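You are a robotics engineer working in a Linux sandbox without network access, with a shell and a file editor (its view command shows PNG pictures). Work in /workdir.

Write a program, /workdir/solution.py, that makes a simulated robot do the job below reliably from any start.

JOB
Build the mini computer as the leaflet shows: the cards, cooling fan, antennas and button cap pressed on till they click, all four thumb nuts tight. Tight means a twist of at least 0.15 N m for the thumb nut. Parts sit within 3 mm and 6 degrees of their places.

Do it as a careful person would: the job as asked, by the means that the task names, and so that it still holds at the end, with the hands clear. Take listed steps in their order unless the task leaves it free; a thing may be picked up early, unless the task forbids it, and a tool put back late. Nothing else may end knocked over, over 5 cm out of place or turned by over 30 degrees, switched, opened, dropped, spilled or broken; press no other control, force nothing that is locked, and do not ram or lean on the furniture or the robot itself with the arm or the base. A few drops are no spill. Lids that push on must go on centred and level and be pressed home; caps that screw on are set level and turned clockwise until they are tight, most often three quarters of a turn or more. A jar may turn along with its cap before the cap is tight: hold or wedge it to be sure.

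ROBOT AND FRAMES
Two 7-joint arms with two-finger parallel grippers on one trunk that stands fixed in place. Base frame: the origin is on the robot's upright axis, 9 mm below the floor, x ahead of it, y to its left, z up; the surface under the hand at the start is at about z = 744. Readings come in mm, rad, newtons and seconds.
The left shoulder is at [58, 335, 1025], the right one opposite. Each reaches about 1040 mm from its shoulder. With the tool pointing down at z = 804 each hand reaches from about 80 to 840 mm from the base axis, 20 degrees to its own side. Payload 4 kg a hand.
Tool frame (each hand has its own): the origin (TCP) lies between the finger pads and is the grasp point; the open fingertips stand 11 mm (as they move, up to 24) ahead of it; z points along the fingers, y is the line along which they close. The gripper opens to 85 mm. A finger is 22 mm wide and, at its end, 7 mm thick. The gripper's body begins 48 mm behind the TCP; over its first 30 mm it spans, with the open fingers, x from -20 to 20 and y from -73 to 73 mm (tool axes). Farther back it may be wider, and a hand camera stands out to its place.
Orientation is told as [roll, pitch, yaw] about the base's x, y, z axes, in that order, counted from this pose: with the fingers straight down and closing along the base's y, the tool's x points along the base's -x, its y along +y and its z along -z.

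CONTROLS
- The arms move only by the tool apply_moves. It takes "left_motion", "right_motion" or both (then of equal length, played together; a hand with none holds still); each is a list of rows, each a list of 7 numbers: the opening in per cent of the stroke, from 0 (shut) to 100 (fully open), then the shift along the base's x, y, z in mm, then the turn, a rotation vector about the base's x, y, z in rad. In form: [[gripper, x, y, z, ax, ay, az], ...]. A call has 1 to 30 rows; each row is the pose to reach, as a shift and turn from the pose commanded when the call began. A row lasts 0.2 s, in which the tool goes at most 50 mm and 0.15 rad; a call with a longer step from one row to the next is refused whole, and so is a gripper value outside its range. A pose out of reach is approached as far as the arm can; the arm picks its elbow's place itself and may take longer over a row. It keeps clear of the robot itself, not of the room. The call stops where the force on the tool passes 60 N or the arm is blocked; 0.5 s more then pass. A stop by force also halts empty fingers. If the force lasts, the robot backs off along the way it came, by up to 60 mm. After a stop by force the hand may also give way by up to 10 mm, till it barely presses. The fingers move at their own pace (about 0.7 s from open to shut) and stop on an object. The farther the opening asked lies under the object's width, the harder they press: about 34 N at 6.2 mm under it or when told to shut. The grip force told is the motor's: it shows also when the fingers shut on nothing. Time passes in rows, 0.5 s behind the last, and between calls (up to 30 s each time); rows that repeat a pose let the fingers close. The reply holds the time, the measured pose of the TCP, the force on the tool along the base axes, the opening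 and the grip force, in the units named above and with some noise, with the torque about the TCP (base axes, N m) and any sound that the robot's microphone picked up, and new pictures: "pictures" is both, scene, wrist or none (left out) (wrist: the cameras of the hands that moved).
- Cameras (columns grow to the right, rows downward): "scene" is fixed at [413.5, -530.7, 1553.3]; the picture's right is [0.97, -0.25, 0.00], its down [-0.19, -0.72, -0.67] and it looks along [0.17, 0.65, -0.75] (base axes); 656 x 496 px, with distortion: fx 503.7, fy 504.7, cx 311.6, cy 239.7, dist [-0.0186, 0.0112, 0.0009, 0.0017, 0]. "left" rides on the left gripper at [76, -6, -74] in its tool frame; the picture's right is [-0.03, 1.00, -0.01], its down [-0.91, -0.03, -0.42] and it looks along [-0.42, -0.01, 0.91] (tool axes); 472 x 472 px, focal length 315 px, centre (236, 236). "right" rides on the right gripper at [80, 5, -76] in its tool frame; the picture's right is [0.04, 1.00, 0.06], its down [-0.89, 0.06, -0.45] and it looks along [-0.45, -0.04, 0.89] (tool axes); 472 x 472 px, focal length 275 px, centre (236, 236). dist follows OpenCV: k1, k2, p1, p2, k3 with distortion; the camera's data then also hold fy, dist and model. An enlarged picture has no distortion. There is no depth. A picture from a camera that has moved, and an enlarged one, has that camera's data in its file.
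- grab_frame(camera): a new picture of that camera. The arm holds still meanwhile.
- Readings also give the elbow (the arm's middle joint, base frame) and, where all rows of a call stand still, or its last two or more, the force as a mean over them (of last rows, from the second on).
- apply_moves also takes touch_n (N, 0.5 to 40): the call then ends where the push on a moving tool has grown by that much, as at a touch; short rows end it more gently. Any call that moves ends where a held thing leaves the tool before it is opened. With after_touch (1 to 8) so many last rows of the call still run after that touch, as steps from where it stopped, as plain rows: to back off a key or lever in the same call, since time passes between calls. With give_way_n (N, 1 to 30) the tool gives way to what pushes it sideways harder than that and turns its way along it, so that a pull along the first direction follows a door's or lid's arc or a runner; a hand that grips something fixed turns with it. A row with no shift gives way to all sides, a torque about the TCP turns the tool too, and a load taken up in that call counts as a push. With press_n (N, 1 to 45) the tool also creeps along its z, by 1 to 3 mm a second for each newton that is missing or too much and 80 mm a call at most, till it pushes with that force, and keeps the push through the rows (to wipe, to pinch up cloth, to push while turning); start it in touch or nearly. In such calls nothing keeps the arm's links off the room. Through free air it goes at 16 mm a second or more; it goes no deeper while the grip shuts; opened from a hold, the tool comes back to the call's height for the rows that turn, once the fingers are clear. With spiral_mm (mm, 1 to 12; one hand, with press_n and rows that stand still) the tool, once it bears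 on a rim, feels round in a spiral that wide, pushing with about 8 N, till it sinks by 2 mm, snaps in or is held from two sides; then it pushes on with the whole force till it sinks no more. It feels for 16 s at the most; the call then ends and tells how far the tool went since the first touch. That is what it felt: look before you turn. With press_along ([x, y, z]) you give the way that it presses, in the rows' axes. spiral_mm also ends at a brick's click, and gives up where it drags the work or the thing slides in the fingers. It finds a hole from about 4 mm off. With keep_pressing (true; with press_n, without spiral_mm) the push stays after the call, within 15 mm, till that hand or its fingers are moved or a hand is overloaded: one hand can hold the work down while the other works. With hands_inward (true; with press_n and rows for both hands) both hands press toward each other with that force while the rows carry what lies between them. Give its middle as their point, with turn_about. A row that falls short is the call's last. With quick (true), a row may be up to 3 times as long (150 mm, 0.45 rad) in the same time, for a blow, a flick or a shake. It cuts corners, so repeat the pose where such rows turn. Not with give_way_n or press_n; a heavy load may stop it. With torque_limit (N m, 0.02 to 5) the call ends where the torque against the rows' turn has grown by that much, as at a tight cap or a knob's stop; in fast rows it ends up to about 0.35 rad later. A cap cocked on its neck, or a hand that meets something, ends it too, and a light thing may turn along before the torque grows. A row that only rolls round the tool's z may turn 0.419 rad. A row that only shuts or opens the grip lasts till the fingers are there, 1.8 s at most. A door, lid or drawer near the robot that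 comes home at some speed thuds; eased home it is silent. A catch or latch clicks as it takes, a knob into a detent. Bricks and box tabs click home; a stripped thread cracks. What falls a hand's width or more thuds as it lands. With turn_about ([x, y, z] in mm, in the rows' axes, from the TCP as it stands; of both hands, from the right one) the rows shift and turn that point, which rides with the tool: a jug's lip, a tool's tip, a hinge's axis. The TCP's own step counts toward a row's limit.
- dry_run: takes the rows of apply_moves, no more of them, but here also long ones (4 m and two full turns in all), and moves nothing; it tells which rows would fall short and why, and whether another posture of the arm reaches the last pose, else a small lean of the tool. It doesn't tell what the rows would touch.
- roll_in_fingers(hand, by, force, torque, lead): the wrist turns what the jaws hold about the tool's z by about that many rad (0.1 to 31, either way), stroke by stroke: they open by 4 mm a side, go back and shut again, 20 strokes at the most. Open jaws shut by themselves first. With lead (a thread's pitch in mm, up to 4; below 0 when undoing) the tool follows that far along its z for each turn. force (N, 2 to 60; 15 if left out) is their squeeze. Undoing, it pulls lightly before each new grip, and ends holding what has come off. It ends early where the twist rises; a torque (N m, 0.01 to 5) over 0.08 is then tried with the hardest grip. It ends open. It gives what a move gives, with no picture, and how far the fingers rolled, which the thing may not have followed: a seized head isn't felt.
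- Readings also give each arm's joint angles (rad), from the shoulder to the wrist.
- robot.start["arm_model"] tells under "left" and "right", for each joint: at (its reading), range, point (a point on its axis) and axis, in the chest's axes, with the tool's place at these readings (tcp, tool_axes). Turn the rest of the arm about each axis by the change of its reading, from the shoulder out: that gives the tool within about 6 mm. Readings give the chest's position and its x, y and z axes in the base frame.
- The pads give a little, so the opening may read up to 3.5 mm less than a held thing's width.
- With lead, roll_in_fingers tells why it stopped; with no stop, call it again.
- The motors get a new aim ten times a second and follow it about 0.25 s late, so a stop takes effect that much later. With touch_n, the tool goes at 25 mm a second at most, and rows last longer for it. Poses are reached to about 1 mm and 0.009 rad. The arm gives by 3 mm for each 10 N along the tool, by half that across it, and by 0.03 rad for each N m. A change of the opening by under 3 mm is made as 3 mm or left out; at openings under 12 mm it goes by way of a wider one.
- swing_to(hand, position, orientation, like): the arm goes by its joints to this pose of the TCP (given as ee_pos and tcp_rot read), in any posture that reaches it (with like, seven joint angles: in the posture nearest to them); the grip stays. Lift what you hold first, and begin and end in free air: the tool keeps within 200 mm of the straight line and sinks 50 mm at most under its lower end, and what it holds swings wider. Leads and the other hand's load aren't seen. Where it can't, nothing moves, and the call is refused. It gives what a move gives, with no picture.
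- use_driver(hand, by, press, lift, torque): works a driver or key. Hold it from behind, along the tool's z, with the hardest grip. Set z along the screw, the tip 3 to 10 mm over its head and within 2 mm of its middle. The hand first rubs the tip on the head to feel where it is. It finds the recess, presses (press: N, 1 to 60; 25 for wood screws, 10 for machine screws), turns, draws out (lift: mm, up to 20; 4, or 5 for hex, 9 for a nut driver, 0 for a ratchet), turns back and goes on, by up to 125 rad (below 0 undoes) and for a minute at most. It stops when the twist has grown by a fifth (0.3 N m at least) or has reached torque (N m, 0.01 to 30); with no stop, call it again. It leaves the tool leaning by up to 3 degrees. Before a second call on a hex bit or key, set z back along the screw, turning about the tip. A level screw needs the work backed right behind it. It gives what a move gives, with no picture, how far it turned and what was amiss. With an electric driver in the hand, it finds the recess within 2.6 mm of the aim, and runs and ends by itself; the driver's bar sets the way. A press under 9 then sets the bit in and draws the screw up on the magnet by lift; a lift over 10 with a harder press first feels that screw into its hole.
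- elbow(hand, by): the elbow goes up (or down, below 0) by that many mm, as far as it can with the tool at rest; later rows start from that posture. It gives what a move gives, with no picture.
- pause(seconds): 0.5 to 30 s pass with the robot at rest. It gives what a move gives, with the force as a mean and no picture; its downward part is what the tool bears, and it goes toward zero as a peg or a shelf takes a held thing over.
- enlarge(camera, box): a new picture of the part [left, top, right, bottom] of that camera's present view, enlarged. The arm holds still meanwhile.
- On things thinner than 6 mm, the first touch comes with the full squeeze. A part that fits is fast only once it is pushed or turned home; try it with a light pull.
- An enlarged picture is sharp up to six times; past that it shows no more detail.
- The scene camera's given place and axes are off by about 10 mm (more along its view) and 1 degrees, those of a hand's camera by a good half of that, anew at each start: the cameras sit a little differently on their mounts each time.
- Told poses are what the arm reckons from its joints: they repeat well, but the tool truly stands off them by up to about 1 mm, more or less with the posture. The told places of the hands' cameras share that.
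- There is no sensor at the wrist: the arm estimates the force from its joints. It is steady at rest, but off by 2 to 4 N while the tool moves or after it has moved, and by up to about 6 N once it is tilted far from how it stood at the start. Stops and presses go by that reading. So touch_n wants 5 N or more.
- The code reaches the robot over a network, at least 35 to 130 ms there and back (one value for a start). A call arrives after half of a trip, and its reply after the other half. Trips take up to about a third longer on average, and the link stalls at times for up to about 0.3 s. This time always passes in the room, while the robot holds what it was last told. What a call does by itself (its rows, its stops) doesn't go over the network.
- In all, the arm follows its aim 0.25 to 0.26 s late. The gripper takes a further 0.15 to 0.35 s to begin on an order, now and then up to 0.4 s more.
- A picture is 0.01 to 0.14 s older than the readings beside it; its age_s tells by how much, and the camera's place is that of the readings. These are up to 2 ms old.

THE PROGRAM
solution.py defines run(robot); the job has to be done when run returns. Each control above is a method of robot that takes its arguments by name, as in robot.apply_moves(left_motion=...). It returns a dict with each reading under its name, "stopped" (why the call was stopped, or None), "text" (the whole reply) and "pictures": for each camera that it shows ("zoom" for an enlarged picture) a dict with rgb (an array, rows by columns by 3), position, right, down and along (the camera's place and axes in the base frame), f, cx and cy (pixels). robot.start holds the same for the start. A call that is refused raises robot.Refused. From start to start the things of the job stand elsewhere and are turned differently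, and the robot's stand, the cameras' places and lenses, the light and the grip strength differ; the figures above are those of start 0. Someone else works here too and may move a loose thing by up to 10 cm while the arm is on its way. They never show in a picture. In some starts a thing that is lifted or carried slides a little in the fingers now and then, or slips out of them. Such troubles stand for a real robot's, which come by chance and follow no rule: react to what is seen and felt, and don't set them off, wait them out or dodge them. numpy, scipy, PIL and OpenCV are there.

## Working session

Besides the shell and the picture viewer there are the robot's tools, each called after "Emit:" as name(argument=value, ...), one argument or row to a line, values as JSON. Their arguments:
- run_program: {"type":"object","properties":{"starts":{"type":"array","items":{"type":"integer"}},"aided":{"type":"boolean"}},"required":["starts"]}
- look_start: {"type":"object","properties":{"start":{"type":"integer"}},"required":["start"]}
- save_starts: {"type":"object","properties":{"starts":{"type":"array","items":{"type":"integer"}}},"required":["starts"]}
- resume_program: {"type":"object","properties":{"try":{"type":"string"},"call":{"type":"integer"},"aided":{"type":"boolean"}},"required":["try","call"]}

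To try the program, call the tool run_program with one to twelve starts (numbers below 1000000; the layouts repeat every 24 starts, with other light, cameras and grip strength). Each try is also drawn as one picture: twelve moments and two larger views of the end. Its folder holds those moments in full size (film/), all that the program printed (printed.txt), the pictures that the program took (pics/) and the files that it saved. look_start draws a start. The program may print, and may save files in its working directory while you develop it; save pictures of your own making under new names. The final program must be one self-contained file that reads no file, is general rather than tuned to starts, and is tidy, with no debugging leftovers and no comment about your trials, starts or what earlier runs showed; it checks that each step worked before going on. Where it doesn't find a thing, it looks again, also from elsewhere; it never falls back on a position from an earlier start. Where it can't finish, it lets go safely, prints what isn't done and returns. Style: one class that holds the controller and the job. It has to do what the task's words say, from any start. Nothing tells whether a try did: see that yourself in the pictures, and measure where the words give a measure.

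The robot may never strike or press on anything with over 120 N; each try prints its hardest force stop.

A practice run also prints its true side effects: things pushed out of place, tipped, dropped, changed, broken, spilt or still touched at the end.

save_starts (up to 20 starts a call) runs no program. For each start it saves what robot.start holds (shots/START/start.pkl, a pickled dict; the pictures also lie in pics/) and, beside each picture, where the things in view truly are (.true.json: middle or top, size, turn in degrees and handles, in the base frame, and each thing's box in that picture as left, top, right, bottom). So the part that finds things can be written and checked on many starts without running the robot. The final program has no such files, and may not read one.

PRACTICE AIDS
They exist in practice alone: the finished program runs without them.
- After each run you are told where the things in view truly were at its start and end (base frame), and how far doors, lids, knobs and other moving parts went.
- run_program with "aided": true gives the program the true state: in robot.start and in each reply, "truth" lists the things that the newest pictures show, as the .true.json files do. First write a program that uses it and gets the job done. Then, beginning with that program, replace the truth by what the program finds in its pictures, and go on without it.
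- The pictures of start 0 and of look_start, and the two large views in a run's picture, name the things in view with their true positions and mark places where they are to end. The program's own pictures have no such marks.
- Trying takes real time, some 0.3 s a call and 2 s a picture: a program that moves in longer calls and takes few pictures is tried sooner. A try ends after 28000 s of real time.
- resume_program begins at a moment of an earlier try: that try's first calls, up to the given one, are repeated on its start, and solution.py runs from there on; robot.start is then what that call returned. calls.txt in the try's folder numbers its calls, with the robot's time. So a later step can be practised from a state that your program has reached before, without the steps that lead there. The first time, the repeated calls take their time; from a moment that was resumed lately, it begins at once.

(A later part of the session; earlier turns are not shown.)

```bash
cd /workdir && cat src/d_arm.py
```

```text
# ---------------------------------------------------------------- the arms' reach and outline

HANDS = {"left": 1, "right": -1}
UPPER_ARM, FOREARM, WRIST_TO_TCP = 420.8, 314.4, 309.5
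STRETCH = 731  # the farthest that a wrist is sent from its shoulder
WIDE_OPEN = 85
SLACK, RELEASE = 9, 5  # how much wider than a part the fingers open to take it and to let it go
EASY_POSTURE = [0, 0.3, 0, 1.7, 0, 1.3, 0]
OTHER = {"left": "right", "right": "left"}
TURNING_HAND = np.array([(0, 0, -z, r) for z, r in ((0, 35), (50, 75), (95, 108), (150, 98), (210, 50), (260, 50))])


def tool_pose(position, yaw, lean=(0, 0, 0)):
    """A tool that points down, turned by yaw and then tipped by the level rotation vector lean."""
    return frame(position, turn(lean) @ turn(yaw * Z) @ FINGERS_DOWN)


def yaw_and_lean(tool):
    lean = turn_between(-Z, tool[:3, 2])
    return heading(turn(-lean) @ -tool[:3, 0]), lean


def way_in(tool):
    """The steepest direction along which the open fingers can come round a thing."""
    return unit(tool[2, 1] * tool[:3, 1] - Z)


def posture(shoulder, tool):
    """How an arm with its elbow up stands at a tool pose: its stretch, the wrist's bend, swing and roll."""
    wrist = at(tool, -WRIST_TO_TCP * Z)
    stretch = norm(wrist - shoulder)
    ahead = (wrist - shoulder) / stretch
    side = unit(np.cross(Z, ahead))
    run = min((stretch ** 2 + UPPER_ARM ** 2 - FOREARM ** 2) / (2 * stretch), UPPER_ARM)
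    elbow = shoulder + run * ahead + np.sqrt(UPPER_ARM ** 2 - run ** 2) * np.cross(ahead, side)
    forearm = unit(wrist - elbow)
    hinge = unit(np.cross(forearm, tool[:3, 2]))
    return Record(wrist=wrist, elbow=elbow, stretch=stretch, azimuth=heading(ahead),
                  bend=np.arccos(np.clip(forearm @ tool[:3, 2], -1, 1)), swing=np.arccos(np.clip(hinge @ side, -1, 1)),
                  roll=np.arctan2(-hinge @ tool[:3, 0], -hinge @ tool[:3, 1]))


def arm_model(start, hand):
    model, chest = start["arm_model"][hand], start["chest position"]
    axes = Rotation.from_matrix(np.transpose(model["tool_axes"])).as_matrix()
    return Record(points=np.add(model["point"], chest), axes=np.array(model["axis"]), angles=np.array(model["at"]),
                  limits=np.array(model["range"])[:, 1], tool=frame(np.add(model["tcp"], chest), axes))


def rehearse(arm, angles, poses):
    """The joint angles and the elbow's places of an arm that follows the poses with the least turning of its joints."""
    history, elbows = [], []
    for goal in [*poses, poses[-1]]:
        pose, points, axes = np.eye(4), [], []
        for point, axis, twist in zip(arm.points, arm.axes, turn(arm.axes * (angles - arm.angles)[:, None])):
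            points.append(at(pose, point))
            axes.append(pose[:3, :3] @ axis)
            pose = pose @ frame(point - twist @ point, twist)
        history.append(angles)
        elbows.append(points[3])
        tool = pose @ arm.tool
        jacobian = np.c_[np.cross(axes, tool[:3, 3] - points) / 1000, axes]
        miss = np.r_[(goal - tool)[:3, 3] / 1000, turn_of(goal @ inv(tool))]
        angles = angles + jacobian @ np.linalg.solve(jacobian.T @ jacobian + 0.001 * np.eye(6), miss)
    return np.array(history), np.array(elbows)


def pulled_in(shoulder, tool, stretch=STRETCH):
    """The pose, shifted level toward the shoulder as far as it has to be for the arm to reach it."""
    arm = at(tool, -WRIST_TO_TCP * Z) - shoulder
    excess = norm(arm[:2]) - np.sqrt(max(stretch ** 2 - arm[2] ** 2, 0))
    return moved(tool, -max(excess, 0) * unit(arm * (1, 1, 0)))


def hand_balls(opening):
    """Balls (x, y, z, radius) in the tool frame that fill the fingers, the gripper, its cameras and the wrist."""
    tip, side = tip_ahead(opening), opening / 2
    finger = [(x, side + 3.7, tip - z, 4) for x in (-7.5, -2.5, 2.5, 7.5) for z in (3.8, 9, 15, 21, 27, 33)]
    finger += [(x, side + 9, tip - z, 5) for x in (-3, 3) for z in (11, 19, 27, 35)]
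    finger += [(x, side + y, tip - z, 9) for x in (-7, 7) for y, z in ((6, 44), (16, 45), (25, 51))]
    finger += [(x, (1 - t) * (side + 24) + t * (54 + side / 10), tip - 52 - t * (30 + side / 2), 11)
               for x in (-9, 9) for t in (0.33, 0.67, 1)]
    finger += [(x, side / 2 + 9, tip - z, 12) for x in (-9, 9) for z in (54, 68)]
    finger += [(0, 18, -68, 21), (0, 22, -92, 22), (62, 28, -153, 25)]
    body = [(80, 0, -94, 25), (52, 0, -112, 14), (-42, 0, -96, 22), (-42, 0, -114, 22), (62, 0, -153, 25)]
    body += [(0, 0, z, 46) for z in (-125, -160, -200, -240, -280, -315)]
    finger = np.array(finger)
    return np.r_[finger, finger * (1, -1, 1, 1), body]


def part_balls(part):
    """Balls in the base frame that mark the outline of a part."""
    points = [centre + half * corner for centre, half in zip(part.shape.centres, part.shape.halves)
              for corner in product(*(np.linspace(-1, 1, 1 + int(np.ceil(h / 6))) for h in half))]
    points = np.array(points)
    if part.shape.rounds.all():
        points[:, :2] = unit(points[:, :2]) * abs(points[:, :2]).max(1, keepdims=True)
    return np.c_[spot(part, points), np.zeros(len(points))]


def placed_balls(pose, balls):
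    return np.c_[at(pose, balls[:, :3]), balls[:, 3]]


def distances(part, points):
    """Signed distances of points from a part's surface."""
    offset = abs(at(inv(part.pose), points)[:, None] / part.scale - part.shape.centres)
    beyond = offset - part.shape.halves
    rounds = part.shape.rounds
    beyond[:, rounds, 0] = norm(offset[:, rounds, :2], axis=2) - part.shape.halves[rounds, 0]
    beyond[:, rounds, 1] = -1e3
    return (norm(np.maximum(beyond, 0), axis=2) + np.minimum(beyond.max(2), 0)).min(1) * part.scale


def clearance(balls, things, enough=40.0):
    least = enough
    for other in things:
        near = norm(balls[:, :3] - middle(other), axis=1) - balls[:, 3] < radius(other) + least
        if near.any():
            least = min(least, (distances(other, balls[near, :3]) - balls[near, 3]).min())
    return least


def gap_between(balls, more):
    return (cdist(balls[:, :3], more[:, :3]) - balls[:, 3:] - more[:, 3]).min()


# ---------------------------------------------------------------- holds and seats

# Where the fingers take a part: x, y, height of the fingertips, width, direction of closing.  The best comes first.
HOLDS = {
    "base plate": [(x, y, 40, 5.7, heading((x, y))) for x, y in POSTS],
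    "main board": [(SOCKET, 56, 4.5, 21.5, PI / 2), (SOCKET, 56, 4.5, 51.5, 0), (49, 0, 3.2, 32.3, 0)],
    "top plate": [(SOCKET, 0, 5.5, 50, 0), (SOCKET + 8, 0, 5.5, 54, PI / 2)],
    "processor": [(0, 0, -1.5, 34, 0), (0, 0, 0.1, 34, 0)],
    **{kind: [(0, 0, 14, 4.8, 0)] for kind in CARDS},
    "heat sink": [(0, 0, 7, 50, 0)], "cooling fan": [(0, 0, 2.5, 49.8, 0)],
    "spacer": [(0, 0, 24, 14, 0), (0, 0, 35, 14, 0)], "thumb nut": [(0, 0, 2.5, 22.1, 0)],
    "antenna": [(0, 0, 32, 9, 0)], "button cap": [(0, 0, 2.5, 17.9, 0)],
}


def leaflet_step(kind, on, place, entry, fixing=None, yaw=0.0, short=0.0):
    """A part's seat on another one.  It is let go `short` above the seat, `entry` below where it meets its guide."""
    return Record(kind=kind, on=on, place=np.add(place, short * Z), entry=entry, fixing=fixing, yaw=yaw, short=short)


LEAFLET = [
    leaflet_step("main board", "base plate", (0, 0, 18.2), 63),
    leaflet_step("processor", "main board", (SOCKET, 0, 3), 3, "settle", short=3.8),
    *(leaflet_step("memory stick", "main board", (x, 0, 2.5), 6, "click") for x in (37, 61)),
    leaflet_step("network card", "main board", (SOCKET, -51, 2.5), 6, "click", PI / 2),
    leaflet_step("storage card", "main board", (-64, 0, 2.5), 6, "click"),
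    leaflet_step("heat sink", "main board", (SOCKET, 0, 8.2), 5, "settle"),
    leaflet_step("cooling fan", "heat sink", (0, 0, 20), 6, "click"),
    *(leaflet_step("spacer", "base plate", (*post, 20), 61) for post in POSTS),
    leaflet_step("top plate", "base plate", (0, 0, 66), 15),
    *(leaflet_step("thumb nut", "base plate", (*POSTS[k], 69), 5, "thread", short=7) for k in (0, 2, 1, 3)),
    leaflet_step("button cap", "top plate", (*STEM, 3), 6, "click"),
    *(leaflet_step("antenna", "top plate", (*stud, 3), 8, "click") for stud in STUDS),
]
ATTEMPTS = 8
TIGHT = 0.3  # N m; twice what is asked for, since the wrist's reading of it is rough
BRACING_POINTS = [(0, -56, 69), (0, 56, 69), *product((-75, 75), (-28, 0, 28), [69])]  # on the top plate, from the base plate


def turns(count):
    return 2 * PI * np.arange(count) / count


def holds(part, tilts):
    """Poses of the tool for the holds in which a part goes into its seat, tilted about the closing line.

    Each comes with its width, its cost and how often it may be tried at the seat."""
    for tilt, flip, (rank, (x, y, z, width, direction)) in product(
            tilts, turns(max(FOLDS.get(part.kind, 24), 2)), enumerate(HOLDS[part.kind])):
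        closing, width = turn((direction + flip) * Z) @ X, width * part.scale
        pad = part.scale * np.array([x, y, z]) + 11 * (np.cos(tilt) + abs(np.sin(tilt))) * Z
        tool = part.pose @ tool_pose(pad, direction + flip - PI / 2, tilt * closing) @ frame((11 - tip_ahead(width)) * Z)
        yield Record(tool=tool, width=width, cost=3 * tilt ** 2 + 0.6 * rank * (part.kind != "base plate"), tries=2)


def pinches(part):
    """Poses of the tool for pinching a part by its first piece, whatever way it lies."""
    axes, half, is_round = part.pose[:3, :3], part.shape.halves[0] * part.scale, part.shape.rounds[0]
    centre, first = spot(part, part.shape.centres[0]), heading(axes[2]) + PI / 2 if is_round else 0
    deepest = np.clip(norm(axes[2] * half) - 1, 2.1, 11)
    for line in (Z, -Z, *(turn((first + angle) * Z) @ X for angle in turns(12 if is_round else 4))):
        closing, width = axes @ line, 2 * norm(line * half)
        if abs(closing[2]) > 0.45 or not 8 < width < WIDE_OPEN - SLACK:
            continue
        upright = tool_pose(centre, heading(closing) - PI / 2, turn_between(closing * (1, 1, 0), closing))
        flank = at(upright, np.outer(steps(norm(upright[:3, 0] @ axes * half), 1), X))
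        for tilt, aside, share in product(steps(1.05, PI / 12), steps(1, 1 / 3) * min(len(flank) / 2, 15), (1, 0.5)):
            shift = (aside, 0, share * deepest - 11 * abs(np.sin(tilt)))
            tool = upright @ frame(shift, turn(tilt * Y)) @ frame(-tip_ahead(width) * Z)
            x, _, z = at(inv(tool), flank).T
            contact = ((abs(x) < 11) & (z < tip_ahead(width) - 0.5)).sum()
            if contact > 4:
                yield Record(tool=tool, width=width, cost=3 * tilt ** 2 + 2 / share + 25 / contact + abs(aside) / 50, tries=0)


def touching(point, axes):
    """The tool's pose at which the lowest edge of the shut fingertips is on a point."""
    tips = np.array([(10 * i, 6 * j, tip_ahead(0)) for i, j in SIGNS]) @ axes.T
    return frame(point - tips[tips[:, 2] < tips[:, 2].min() + 0.8].mean(0), axes)


def attitudes(grasp):
    """The ways up in which a grasp lets its part be set down, with their costs: best upright, else on its side."""
    part, back = posed(grasp.part, np.eye(4)), -grasp.in_hand[2, :3]
    half, hand = part.shape.halves[0], placed_balls(inv(grasp.in_hand), hand_balls(grasp.width))
    for up in (Z, -Z, *([unit(back * (1, 1, 0))] if part.shape.rounds[0] else [X, -X, Y, -Y])):
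        lean, topples = np.arccos(np.clip(back @ up, -1, 1)), norm(up * half) > 4.5 * half.min()
        if lean < 1.25 and abs(grasp.in_hand[1, :3] @ up) < 0.3 \
                and min(hand[:, :3] @ up - hand[:, 3]) > min(part_balls(part)[:, :3] @ up) - 2.2:
            upright = abs(up[2]) if part.kind in ENDS_ALIKE else up[2]
            yield Record(grasp=grasp, axes=turn(turn_between(up, Z)),
                         cost=grasp.cost + 3 * lean ** 2 - 15 * upright + 50 * topples)


def cost_of(option):
    return option.cost


def likenesses(kind, pose):
    """The poses in which a part looks and fits the same."""
    return [pose @ frame(axes=turn(angle * Z)) for angle in turns(FOLDS.get(kind, 12))]
```

```bash
cd /workdir && cat src/e_control.py
```

```text
# ---------------------------------------------------------------- the controller and the job

class ComputerBuilder:
    """Holds the robot, what is known of the table, and the steps of the leaflet.

    A step that goes wrong raises RuntimeError; the job then tidies up and tries that step again."""

    def __init__(self, robot):
        self.robot = robot
        self.reading = robot.start
        self.arm = {hand: arm_model(robot.start, hand) for hand in HANDS}
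        self.shoulder, self.mount, self.focal = {}, {}, {}
        for hand in HANDS:
            picture = robot.start["pictures"][hand]
            self.shoulder[hand] = self.arm[hand].points[1]
            self.mount[hand] = inv(self.tool(hand)) @ self.told_place(picture)
            self.focal[hand] = picture["f"]
        self.side = robot.start["pictures"]["left"]["rgb"].shape[0]
        self.correction = {hand: np.eye(4) for hand in HANDS}  # from the told camera frame to the true one
        self.opening = {hand: WIDE_OPEN for hand in HANDS}
        self.held = {hand: None for hand in HANDS}  # each hand's grasp: the part, its pose in the hand, its width
        self.helping = None  # the hand that stays by the work while the other one moves
        self.things = []  # all that stands in the room, without what the hands hold
        self.rest = {"left": tool_pose((400, 330, 1040), PI), "right": tool_pose((350, -560, 1040), PI - 0.5)}
        self.table = None
        self.table_z, self.scale = 736.0, 0.97
        self.lost = []  # parts that aren't where they were last seen
        self.clicks = 0
        self.attempt = 0  # how often the present step has gone wrong
        self.pushing = {hand: False for hand in HANDS}

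    # ------------------------------------------------------------ moving

    def call(self, control, **arguments):
        try:
            reply = getattr(self.robot, control)(**arguments)
        except self.robot.Refused as refusal:
            raise RuntimeError(f"{control} was refused: {refusal}") from refusal
        if "left_ee_pos" in reply:
            self.reading = reply
        sounds = " ".join(line for line in reply["text"].split("\n") if line.startswith("heard"))
        self.clicks += "snap" in sounds
        if "pop" in sounds:  # a push fit has come apart: those within the hands' reach have to be checked again
            for part in self.things:
                if part.fixed and part.seat.fixing == "click" and middle(part)[2] > self.topmost_plate().pose[2, 3]:
                    part.fixed = False
        self.trace(control, arguments, reply)  #DEV
        return reply

    def tool(self, hand):
        axes = Rotation.from_euler("xyz", self.reading[hand + "_tcp_rot"]).as_matrix()
        return frame(self.reading[hand + "_ee_pos"], axes @ FINGERS_DOWN)

    def width(self, hand):
        return self.reading[hand + "_grip_width"]

    def way(self, hand, goals, pace):
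        """Poses that lead from the tool through the goals, turning the way round that the wrist allows."""
        here, poses = self.tool(hand), []
        yaw, lean = yaw_and_lean(here)
        about = posture(self.shoulder[hand], here).azimuth + PI - HANDS[hand] * self.reading[hand + "_joint angles"][6]
        yaw = about + wrap(yaw - about)
        for goal in goals:
            goal_yaw, goal_lean = yaw_and_lean(goal)
            stand = posture(self.shoulder[hand], goal)
            about = yaw if norm(goal - here) < 60 and abs(wrap(goal_yaw - yaw)) < 0.3 else stand.azimuth + PI - stand.roll
            goal_yaw = about + wrap(goal_yaw - about)
            count = int(np.ceil(max(norm(goal[:3, 3] - here[:3, 3]) / pace, 0.5,
                                    np.hypot(goal_yaw - yaw, 1.3 * norm(goal_lean - lean)) / min(0.13, pace / 200))))
            for t in np.arange(1, count + 1) / count:
                pose = tool_pose(here[:3, 3] + t * (goal - here)[:3, 3], yaw + t * (goal_yaw - yaw),
                                 lean + t * (goal_lean - lean))
                poses.append(pulled_in(self.shoulder[hand], pose, STRETCH + 3))
            here, yaw, lean = goal, goal_yaw, goal_lean
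        return poses

    def follow(self, hand, poses, **options):
        """Runs through the poses.  Returns why the robot stopped early, or None."""
        if "press_n" not in options:
            self.ease(hand)
        origin = self.tool(hand)
        for first in range(0, len(poses), 24):
            rows = [[float(np.clip(self.opening[hand] / WIDE_OPEN * 100, 0, 100)),
                     *(pose - origin)[:3, 3].tolist(), *turn_of(pose @ inv(origin)).tolist()]
                    for pose in poses[first:first + 24]]
            stopped = self.call("apply_moves", **{hand + "_motion": rows}, **options)["stopped"]
            if stopped:
                return stopped
            origin = poses[first + len(rows) - 1]
        return None

    def press(self, hand, force, poses=None, **options):
        stopped = self.follow(hand, poses or [self.tool(hand)] * 7, press_n=force, press_along=[0, 0, -1], **options)
        self.pushing[hand] = min(force, norm(self.reading[hand + "_force"])) > 4
        return stopped

    def ease(self, hand):
        """Ends a press, after which the arm would go on aiming far under the surface."""
        if self.pushing[hand]:
            self.press(hand, 3, give_way_n=1.5)

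    def move(self, hand, *goals, pace=45.0):
        stopped = self.follow(hand, self.way(hand, [goal for goal in goals for _ in range(2)] + [goals[-1]] * 2, pace))
        if stopped:
            raise RuntimeError(stopped)

    def feel(self, hand, goal, pace=2.0, along=-Z):
        """Goes to a pose on the line that leads to it along a direction; tells whether the tool met something."""
        length = (goal - self.tool(hand))[:3, 3] @ along
        line = [moved(goal, -rest * along) for rest in np.linspace(length, 0, 2 + int(abs(length) / pace))]
        touched = bool(self.follow(hand, self.way(hand, line[:1], 8)[:-1] + line, touch_n=7))
        if not touched and not self.is_at(hand, goal):
            raise RuntimeError("the arm falls short")
        return touched

    def is_at(self, hand, goal):
        return norm((self.tool(hand) - goal)[:3, 3]) < 5 and norm(turn_of(self.tool(hand) @ inv(goal))) < 0.05

    def grip(self, hand, opening):
        if abs(opening - self.opening[hand]) > 0.5:
            self.ease(hand)
            self.opening[hand] = opening
            self.follow(hand, [self.tool(hand)] * 2)

    def carried(self, hand, tool):
        """What the hand holds, as it lies when the tool is at that pose."""
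        return posed(self.held[hand].part, tool @ self.held[hand].in_hand)

    def balls(self, hand):
        load = part_balls(self.carried(hand, np.eye(4))) if self.held[hand] else np.empty((0, 4))
        return np.r_[hand_balls(self.width(hand)), load]

    def arm_balls(self, hand, tool, balls):
        """Balls that ride on the tool, and more that fill the forearm, in the base frame."""
        arm = posture(self.shoulder[hand], tool)
        return np.r_[placed_balls(tool, balls), np.linspace((*arm.wrist, 50), (*arm.elbow, 50), 6)]

    def room(self, hand, tool, balls, without=None):
        """The gap between balls that ride on the tool and the table, the things on it and the other hand."""
        balls, other, things = placed_balls(tool, balls), OTHER[hand], self.beside(without)
        gap = (balls[:, 2] - balls[:, 3]).min() - self.table_z
        if self.helping == other:
            gap = min(gap, gap_between(balls, self.arm_balls(other, self.tool(other), self.balls(other))))
        else:
            things.append(thing("parked hand", frame(self.rest[other][:3, 3]), 1.0))
        return min(gap, clearance(balls, things))

    def reaches(self, hand, tool, swing=1.1):
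        arm = posture(self.shoulder[hand], tool)
        return (330 < arm.stretch < STRETCH + 0.1 and 0.25 < arm.bend < 1.96 and abs(arm.roll) < 2.4 and arm.swing < swing
                and all(norm((arm.wrist - shoulder)[:2]) > 190 for shoulder in self.shoulder.values()))

    def is_contorted(self, hand):
        """Whether the shoulder or the wrist has turned over, as it can in passing its straight position."""
        angles = self.reading[hand + "_joint angles"]
        return max(abs(angles[2]), abs(angles[4])) > 2.0

    def park(self, hand):
        if norm((self.tool(hand) - self.rest[hand])[:3, 3]) > 30:
            self.glide(hand, self.rest[hand])
        if self.is_contorted(hand):
            self.call("swing_to", hand=hand, position=list(self.reading[hand + "_ee_pos"]),
                      orientation=list(self.reading[hand + "_tcp_rot"]), like=EASY_POSTURE)
            self.log("SWUNG", self.reading[hand + "_joint angles"])  #DEV

    def travel(self, hand, goal):
        """Goes to a pose, once the other hand is out of the way."""
        if self.helping != OTHER[hand]:
            self.park(OTHER[hand])
        if self.is_contorted(hand):
            self.park(hand)
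        self.glide(hand, goal)

    def arm_can(self, hand, poses):
        """Whether the arm follows the poses within its limits, with its wrist bent and its elbow off the walls."""
        arm = self.arm[hand]
        angles, elbows = rehearse(arm, np.array(self.reading[hand + "_joint angles"]), poses)
        margins = np.c_[(arm.limits - 0.03 - abs(angles))[:, 3:],
                        [clearance(np.array([(*elbow, 90)]), self.all("walls")) / 300 for elbow in elbows]]
        if not self.is_contorted(hand):
            margins = np.c_[margins, angles[:, 5] - 0.1, 2.0 - abs(angles[:, [2, 4]])]
        return (margins > np.minimum(margins[0], 0) - 0.01).all()

    def route(self, hand, goal):
        """The corners of the lowest way to a pose that is clear, or None."""
        here, shoulder, balls = self.tool(hand), self.shoulder[hand], self.balls(hand)
        ends = [(pose[:2, 3], self.room(hand, pose, balls) - 1) for pose in (here, goal)]
        best = (-np.inf, None)
        for height, by_hub in ((0, 0), (130, 0), (160, 0), (190, 0), (270, 0), (190, 1), (300, 1)):
            up, over = (pulled_in(shoulder, moved(pose, max(0, self.table_z + height - pose[2, 3]) * Z))
                        for pose in (here, goal))
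            goals = [up, *[tool_pose((520, 170 * HANDS[hand], self.table_z + height), PI)] * by_hub, over, goal]
            goals = [pose for pose, last in zip(goals, [here, *goals]) if norm(pose - last) > 0.01] or [goal]
            poses = self.way(hand, goals, 16)
            gaps = np.array([self.room(hand, pose, balls) for pose in poses])
            wanted = np.array([min(25, *(gap + norm(pose[:2, 3] - end) / 4 for end, gap in ends)) for pose in poses])
            if (gaps >= np.minimum(wanted, 3)).all() and min(gaps - wanted) > best[0] + 1 and self.arm_can(hand, poses):
                best = (min(gaps - wanted), goals)
            if best[0] >= 0:
                break
        if best[0] < -8: self.log("tight way", best[0])  #DEV
        return best[1]

    def glide(self, hand, goal):
        route = self.route(hand, goal)
        if not route:
            self.call("elbow", hand=hand, by=150)
            route = self.route(hand, goal)
        if not route:
            raise RuntimeError("there is no clear way for the hand")
        self.move(hand, *route, pace=24 if self.held[hand] else 45)
        if norm(self.reading[hand + "_elbow"] - posture(self.shoulder[hand], self.tool(hand)).elbow) > 90:
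            self.call("elbow", hand=hand, by=150)
        if not self.is_at(hand, goal):
            self.log("short of goal", (self.tool(hand) - goal)[:3, 3], turn_of(self.tool(hand) @ inv(goal)))  #DEV
            self.move(hand, goal)
        if not self.is_at(hand, goal):
            raise RuntimeError("the arm falls short")

    # ------------------------------------------------------------ taking pictures

    @staticmethod
    def told_place(picture):
        axes = np.column_stack([picture["right"], picture["down"], picture["along"]])
        return frame(picture["position"], Rotation.from_matrix(axes).as_matrix())

    def picture(self, hand, point=None, half=0.0):
        """A picture from a hand's camera; with a point, enlarged to show `half` mm on each side of it."""
        box = None
        if point is not None:
            local = at(inv(self.tool(hand) @ self.mount[hand] @ self.correction[hand]), point)
            span = int(max(self.side / 12, half * self.focal[hand] / max(local[2], 1)))
            if span < 0.48 * self.side:
                centre = np.clip(self.side / 2 + self.focal[hand] * local[:2] / local[2], span, self.side - span)
                box = [int(c) + s for s in (-span, span) for c in centre]
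        picture = (self.call("enlarge", camera=hand, box=box)["pictures"]["zoom"] if box
                   else self.call("grab_frame", camera=hand)["pictures"][hand])
        told, tool = self.told_place(picture), self.tool(hand)
        view = Record(hand=hand, rgb=np.ascontiguousarray(picture["rgb"], np.uint8), f=picture["f"],
                      centre=np.array([picture["cx"], picture["cy"]]), told=told, pose=told @ self.correction[hand],
                      tool=tool, blockers=[fingers(tool, self.width(hand))], cache={})
        if self.held[hand] and point is None:
            view.blockers.append(self.carried(hand, tool))
        if self.helping == OTHER[hand]:
            view.blockers.append(fingers(self.tool(self.helping), self.width(self.helping)))
        self.keep(view)  #DEV
        return view

    def imagined(self, hand, tool):
        """The picture's geometry if the tool were at that pose."""
        return Record(rgb=np.empty((self.side, self.side, 0)), f=self.focal[hand], centre=np.full(2, self.side / 2),
                      pose=tool @ self.mount[hand] @ self.correction[hand], blockers=[fingers(tool, self.width(hand))])

    def aimed(self, hand, point, eye, yaw):
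        """The tool pose at which the camera looks at a point from the eye, or from as near to it as the arm gets."""
        camera, shoulder = self.mount[hand] @ self.correction[hand], self.shoulder[hand]
        upright = tool_pose(eye, heading(point - shoulder) + PI + yaw)
        sight = upright[:3, :3] @ camera[:3, :3] @ unit(np.array([0, -0.15, 1]))
        for _ in range(12):
            tool = moved(upright, twist=turn_between(sight, point - eye))
            tool[:3, 3] = eye - tool[:3, :3] @ camera[:3, 3]
            tool = pulled_in(shoulder, tool, 690)
            eye = at(tool, camera[:3, 3])
        return tool
```

```bash
cd /workdir && cat src/g_handle.py
```

```text
    # ------------------------------------------------------------ planning holds

    def effort(self, hand, tool, opening, part, approach=30):
        """How awkward it is to have the open fingers round the part at that pose; infinite if it can't be done."""
        shoulder = self.shoulder[hand]
        if not self.reaches(hand, tool) or posture(shoulder, moved(tool, approach * Z)).stretch > STRETCH:
            return np.inf
        balls = hand_balls(opening)
        if self.room(hand, tool, balls, part) < -0.3 or tool[2, 2] > -0.9 and self.room(hand, moved(tool, 150 * Z), balls) < 5:
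            return np.inf
        gap, arm = self.room(hand, moved(tool, -6 * way_in(tool)), balls, part), posture(shoulder, tool)
        return 0.03 * max(0, 7 - gap) ** 2 + 0.01 * arm.roll ** 4 + 0.3 * arm.swing ** 2 + (arm.stretch / 800) ** 12

    def effort_at(self, goal, grasp, entry=0):
        tool = moved(goal @ inv(grasp.in_hand), 1.5 * Z)
        return self.effort(grasp.hand, tool, grasp.width + RELEASE, grasp.part, max(30, entry + 14))

    def grasps(self, part, ways):
        """Those of the ways to hold a part that a hand can get at, the easiest first."""
        found = []
        for way, hand in product(ways, HANDS):
            cost = way.cost + self.effort(hand, way.tool, way.width + SLACK, part)
            cost += 2 * sum(abs(way.tool[:3, 1] @ closing) > 0.85 for closing in part.balked)
            if cost < np.inf and clearance(placed_balls(way.tool, hand_balls(way.width + 6)), [part]) > 0.3:
                found.append(Record(part=part, hand=hand, in_hand=inv(way.tool) @ part.pose, width=way.width,
                                    tries=way.tries, cost=cost))
        return sorted(found, key=cost_of)

    def plan(self, part, goals, entry=0):
        """The easiest grasp that carries a part to one of the goals, or None."""
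        best = Record(cost=np.inf)
        for tilt in (0, 0.15, 0.3, 0.45, 0.6):
            if 3 * tilt ** 2 > best.cost:
                break
            for grasp, goal in product(self.grasps(part, holds(part, {tilt, -tilt})), goals):
                if grasp.cost < best.cost - 0.1:
                    cost = grasp.cost + self.effort_at(goal, grasp, entry)
                    best = min(best, Record(**{**vars(grasp), "cost": cost, "goal": goal}), key=cost_of)
        return best if best.cost < np.inf else None

    def clearing(self, part):
        """The roomiest place on the table within easy reach of both hands."""
        places = [np.array([520 + x, y, self.table_z]) for x, y in product(steps(140, 20), steps(240, 20))]
        return max((place for place in places if self.on_table(place, 70)), key=lambda place:
                   clearance(np.array([(*place, 0)]), self.beside(part), 150) - norm(place[:2] - (520, 0)) / 7)

    def free_spots(self, part, axes, near, gap):
        """Poses in which a part could rest on the bare table with a gap round it, place by place from a point on."""
        resting = posed(part, frame(axes=axes))
        resting.pose[:3, 3] = -np.r_[middle(resting)[:2], part_balls(resting)[:, 2].min()]
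        balls, others = part_balls(resting), self.beside(part)
        for shift in sorted(product(steps(300, 20), repeat=2), key=norm):
            place = np.r_[near[:2] + shift, self.table_z]
            if self.on_table(place, 40) and clearance(np.array([(*place, 0)]), others) > gap:
                frames = [frame(place, turn(angle * Z)) for angle in sorted(wrap(turns(24)), key=abs)]
                yield [there @ resting.pose for there in frames if self.on_table(at(there, balls[:, :3]), 15)
                       and clearance(placed_balls(there, balls), others, gap) >= gap]

    def lies_awkwardly(self, part, pose):
        """Whether a part would lie on its side so that no hand can lean in over its top to stand it up."""
        tool = tool_pose(pose[:3, 3] + 30 * Z, heading(pose[:3, 2]) + PI, 0.6 * np.cross(Z, pose[:3, 2]))
        return abs(pose[2, 2]) < 0.5 and all(self.effort(hand, tool, 30, part) == np.inf for hand in HANDS)

    def resting_place(self, grasps, near):
        """The best grasp and pose for setting a part on the table, or None."""
        for option in sorted((option for grasp in grasps for option in attitudes(grasp)), key=cost_of)[:30]:
            grasp, best = option.grasp, Record(cost=np.inf)
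            for poses in islice(filter(None, self.free_spots(grasp.part, option.axes, near, 22)), 0, 100, 12):
                for pose in poses:
                    cost = self.effort_at(moved(pose, Z), grasp) + 9 * self.lies_awkwardly(grasp.part, pose)
                    if cost < best.cost and (not self.holder() or self.route(grasp.hand, moved(pose @ inv(grasp.in_hand), 25 * Z))):
                        best = Record(grasp=grasp, pose=pose, cost=cost)
                if best.cost < 9:
                    break
            if best.cost < np.inf:
                return best
        return None

    def meeting(self, grasp, step, near):
        """Where, and by which grasp, the other hand can take a pinched flat part over; None if it can't."""
        giving, taker = inv(grasp.in_hand), OTHER[grasp.hand]
        for way in holds(posed(grasp.part, np.eye(4)), (0, 0.3, -0.3, 0.6, -0.6) if step.kind in ON_TRAY and grasp.tries > -3 else ()):
            hands = [(grasp.hand, giving, hand_balls(grasp.width)), (taker, way.tool, hand_balls(way.width + SLACK))]
            gaps = [gap_between(*(placed_balls(tool, balls[balls[:, 2] < z]) for _, tool, balls in hands)) for z in (30, -45)]
            taking = Record(part=grasp.part, hand=taker, in_hand=inv(way.tool), width=way.width, tries=way.tries, cost=0)
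            if gaps[0] < 5 or gaps[1] < 18 or giving[:3, 2] @ way.tool[:3, 2] < -0.95 or not self.suits(taking, step):
                continue
            down, across = unit(giving[:3, 2] + way.tool[:3, 2]), unit(giving[:3, 2] - way.tool[:3, 2])
            for (share, height), yaw in product(((1, 70), (0.4, 150), (0, 150)), (0, 0.5, -0.5)):
                side, place = turn(yaw * Z) @ Y * HANDS[taker], share * near + (1 - share) * np.array([500, 0, near[2]])
                taking.pose = frame(place + height * Z, np.c_[-Z, side, np.cross(-Z, side)] @ [down, across, np.cross(down, across)])
                if all(self.reaches(hand, taking.pose @ tool @ frame(-back * Z), 1.6)
                       and self.room(hand, taking.pose @ tool, balls, grasp.part) > 25
                       for (hand, tool, balls), back in product(hands, (0, 70))):
                    taking.gaps = gaps  #DEV
                    return taking
        return None

    # ------------------------------------------------------------ handling parts

    def rise(self, hand, by, pace=12):
        """Lifts the hand by the steepest way that leads out from round a thing."""
        tool = self.tool(hand)
        self.move(hand, pulled_in(self.shoulder[hand], moved(tool, -max(by, 0) * way_in(tool))), pace=pace)

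    def close_ups(self, hand, part, tool):
        """Two pictures of a part, from either side of the way by which the tool comes to it."""
        views, balls = [], np.r_[hand_balls(0), hand_balls(WIDE_OPEN)]
        for side in (50, -50):
            pose = pulled_in(self.shoulder[hand], tool @ frame((-15, side, -60)))
            for _ in range(12):
                if self.room(hand, pose, balls) < 12:
                    options = [moved(pose, 12 * Z + shift * pose[:3, 1]) for shift in (0, -side / 4)]
                    pose = max((pulled_in(self.shoulder[hand], option) for option in options),
                               key=lambda option: round(self.room(hand, option, balls) / 4))
            self.travel(hand, pose)
            views.append(self.picture(hand, middle(part), radius(part) + 25))
        return views

    def reach_round(self, grasp):
        """Measures where a part is and lowers the open fingers round it."""
        part, hand = grasp.part, grasp.hand
        seen = measure(self.close_ups(hand, part, part.pose @ inv(grasp.in_hand)), part, self.beside(part))
        self.log("look", part.kind, middle(seen) - middle(part), slant(seen) * 57.3, seen.score, seen.quality, *measure.info)  #DEV
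        if merit(seen) < 0.15:
            self.lose(part)
            raise RuntimeError(f"the {part.kind} isn't where it was")
        part.pose = seen.pose
        tool = part.pose @ inv(grasp.in_hand)
        along, part.balked = way_in(tool), (*part.balked, tool[:3, 1])
        self.grip(hand, grasp.width + SLACK)
        self.travel(hand, pulled_in(self.shoulder[hand], moved(tool, (min((corners(part) - tool[:3, 3]) @ along) - 36) * along)))
        if not self.feel(hand, moved(tool, -6 * along), 5, along):
            self.feel(hand, tool, 2, along)
        if (tool - self.tool(hand))[:3, 3] @ along > 2:
            raise RuntimeError(f"the fingers met something beside the {part.kind}")

    def take(self, grasp):
        """Picks a part up, or takes it out of the other hand."""
        part, hand = grasp.part, grasp.hand
        self.reach_round(grasp)
        self.grip(hand, 0)
        self.log("gripped", self.width(hand), grasp.width, self.reading[hand + "_finger_force"], (self.tool(hand) @ grasp.in_hand - part.pose)[:3, 3])  #DEV
        if not is_width(self.width(hand), grasp.width):
            self.grip(hand, max(self.width(hand), grasp.width) + SLACK)
            raise RuntimeError(f"the fingers missed the {part.kind}")
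        grasp.in_hand = frame((inv(self.tool(hand)) @ part.pose - grasp.in_hand)[:3, 3] * (1, 0, 1)) @ grasp.in_hand
        self.held[hand], self.things, part.balked = grasp, self.beside(part), ()
        if self.held[OTHER[hand]]:
            self.release(OTHER[hand])
        on_work = clearance(part_balls(part), [other for other in self.things if other.seat]) < 3
        self.rise(hand, 75 if on_work else 25, 7)
        self.check_hold(hand)

    def check_hold(self, hand):
        """Measures how the part lies in the fingers, in which it may have slid down or swivelled."""
        grasp, part = self.held[hand], self.carried(hand, self.tool(hand))
        view = self.picture(hand, middle(part), radius(part) + 18)
        if not is_width(self.width(hand), grasp.width):
            raise RuntimeError(f"the {part.kind} has slipped out")
        if part.kind == "base plate":
            return
        down, closing = way_in(view.tool), view.tool[:3, 1]
        axes = np.array([down, np.cross(closing, down), closing])
        seen = fit([view], part, (.1, 1.5, .5, .01, .01, .02) if part.kind in PLATES else (1, 0, .5, 0, 0, 0), 2, axes=axes)
        if grasp.width > 6:  # a card that is seen edge-on doesn't show how deep it sits
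            slid = search([view], part, 12, 1.5, 0.3, axes=axes * [[1], [0.2], [1]])
            slid = fit([view], slid, (2, .1, .5, .02, .02, .05), 2, axes=axes)
            if slid.quality > max(seen.quality + 0.2, 0.6):
                self.log("SLID", apart(slid, part), seen.quality)  #DEV
                seen = slid
        self.log("hold", part.kind, axes @ (middle(seen) - middle(part)), (axes @ turn_of(seen.pose @ inv(part.pose)) * 57.3)[2], seen.quality, "w", self.width(hand))  #DEV
        if seen.quality > 0.45:
            grasp.in_hand = inv(view.tool) @ seen.pose

    def release(self, hand):
        """Opens the fingers until they press on nothing.  Returns what they held."""
        grasp = self.held[hand]
        opening = max(grasp.width, self.width(hand) - 1) + RELEASE
        for wider in (0, 5, 10):
            self.grip(hand, opening + wider)
            if self.reading[hand + "_finger_force"] < 1.5:
                break
        self.held[hand] = None
        return grasp.part

    def let_go(self, hand, pose):
        """Lets go of a part that now rests at the pose, and lifts the fingers clear of it."""
        part = self.release(hand)
        part.pose = righted(posed(part, pose))
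        self.things.append(part)
        self.rise(hand, max(top(part) + 40, self.table_z + 125) - self.tool(hand)[2, 3], 20)

    def set_down(self, hand, goal):
        """Rests what the hand holds on the table."""
        self.travel(hand, moved(goal @ inv(self.held[hand].in_hand), 25 * Z))
        self.check_hold(hand)
        self.feel(hand, moved(goal @ inv(self.held[hand].in_hand), -1 * Z), 3)
        self.let_go(hand, goal)

    def put_aside(self, hand):
        place = self.resting_place([self.held[hand]], self.clearing(None))
        if not place:
            raise RuntimeError(f"there is no place to set the {self.held[hand].part.kind} down")
        self.log("aside", place.pose[:3, 3], place.pose[:3, 2], *yaw_and_lean(place.pose @ inv(place.grasp.in_hand)))  #DEV
        self.set_down(hand, place.pose)

    def hand_over(self, taking):
        """Shows a pinched part to the other hand, which takes it if it lies in the fingers as expected."""
        giver = OTHER[taking.hand]
        grasp = self.held[giver]
        self.log("hand over", taking.pose[:3, 3], taking.gaps)  #DEV
        grasp.tries -= 1
        self.travel(giver, taking.pose @ inv(grasp.in_hand))
        self.helping, tool, part = giver, self.tool(giver), self.carried(giver, self.tool(giver))
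        views = self.close_ups(taking.hand, part, part.pose @ inv(taking.in_hand))
        views.append(self.picture(giver, middle(part), radius(part) + 18))
        seen = measure(views, search(views, part, 9, 3, 0.7, axes=tool[:3, [2, 0, 1]].T), [])
        self.log("shown", middle(seen) - middle(part), turn_of(seen.pose @ inv(part.pose)) * 57.3, seen.score, seen.quality)  #DEV
        if merit(seen) > 0.15:
            grasp.in_hand, taking.part.pose = inv(tool) @ seen.pose, seen.pose
            if apart(seen, part) < 5:
                self.take(taking)
        self.dismiss_helper()

    def rake(self, part):
        """Draws a part that no hand can take to a roomier or nearer place, with the fingertips on top of it."""
        point, shut, others, options = np.r_[middle(part)[:2], top(part) - 3], hand_balls(0), self.beside(part), []
        inward = unit((self.clearing(part) - point) * (1, 1, 0))
        for hand, tilt, yaw, angle in product(HANDS, (0, 0.3, 0.6, 0.8, 0.9, 0.97), (0, 1.5, -1.5), steps(2.5, 0.5)):
            out, shift = heading(point - self.shoulder[hand]), turn(angle * Z) @ inward * (60 + 50 * tilt)
            tools = [touching(point + t * shift, tool_pose(point, out + PI + yaw, turn(out * Z) @ Y * tilt * (0.3 * t - 1))[:3, :3])
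                     for t in np.linspace(0, 1, 5)]
            if all(self.reaches(hand, tool) and self.room(hand, tool, shut, part) > 0 for tool in tools):
                gaps = [clearance(part_balls(posed(part, moved(part.pose, t * shift + 9 * Z))), others, 15) for t in (0.3, 0.6, 1)]
                options.append(Record(hand=hand, tools=tools, cost=5 * tilt + 4 * abs(angle) - min(gaps) - gaps[-1]))
        if options:
            best = min(options, key=cost_of)
            self.log("rake", best.hand, point, (best.tools[-1] - best.tools[0])[:3, 3], *yaw_and_lean(best.tools[0]))  #DEV
            hand, start, end = best.hand, best.tools[0], best.tools[-1]
            self.fingertips_on(hand, point, start[:3, :3])
            lower = (self.tool(hand) - start)[2, 3] * Z
            self.press(hand, 6, self.way(hand, [moved(end, lower)], 6), give_way_n=12)
            part.pose = moved(part.pose, (self.tool(hand) - start)[:3, 3] * (1, 1, 0))
            self.rise(hand, 90)
```

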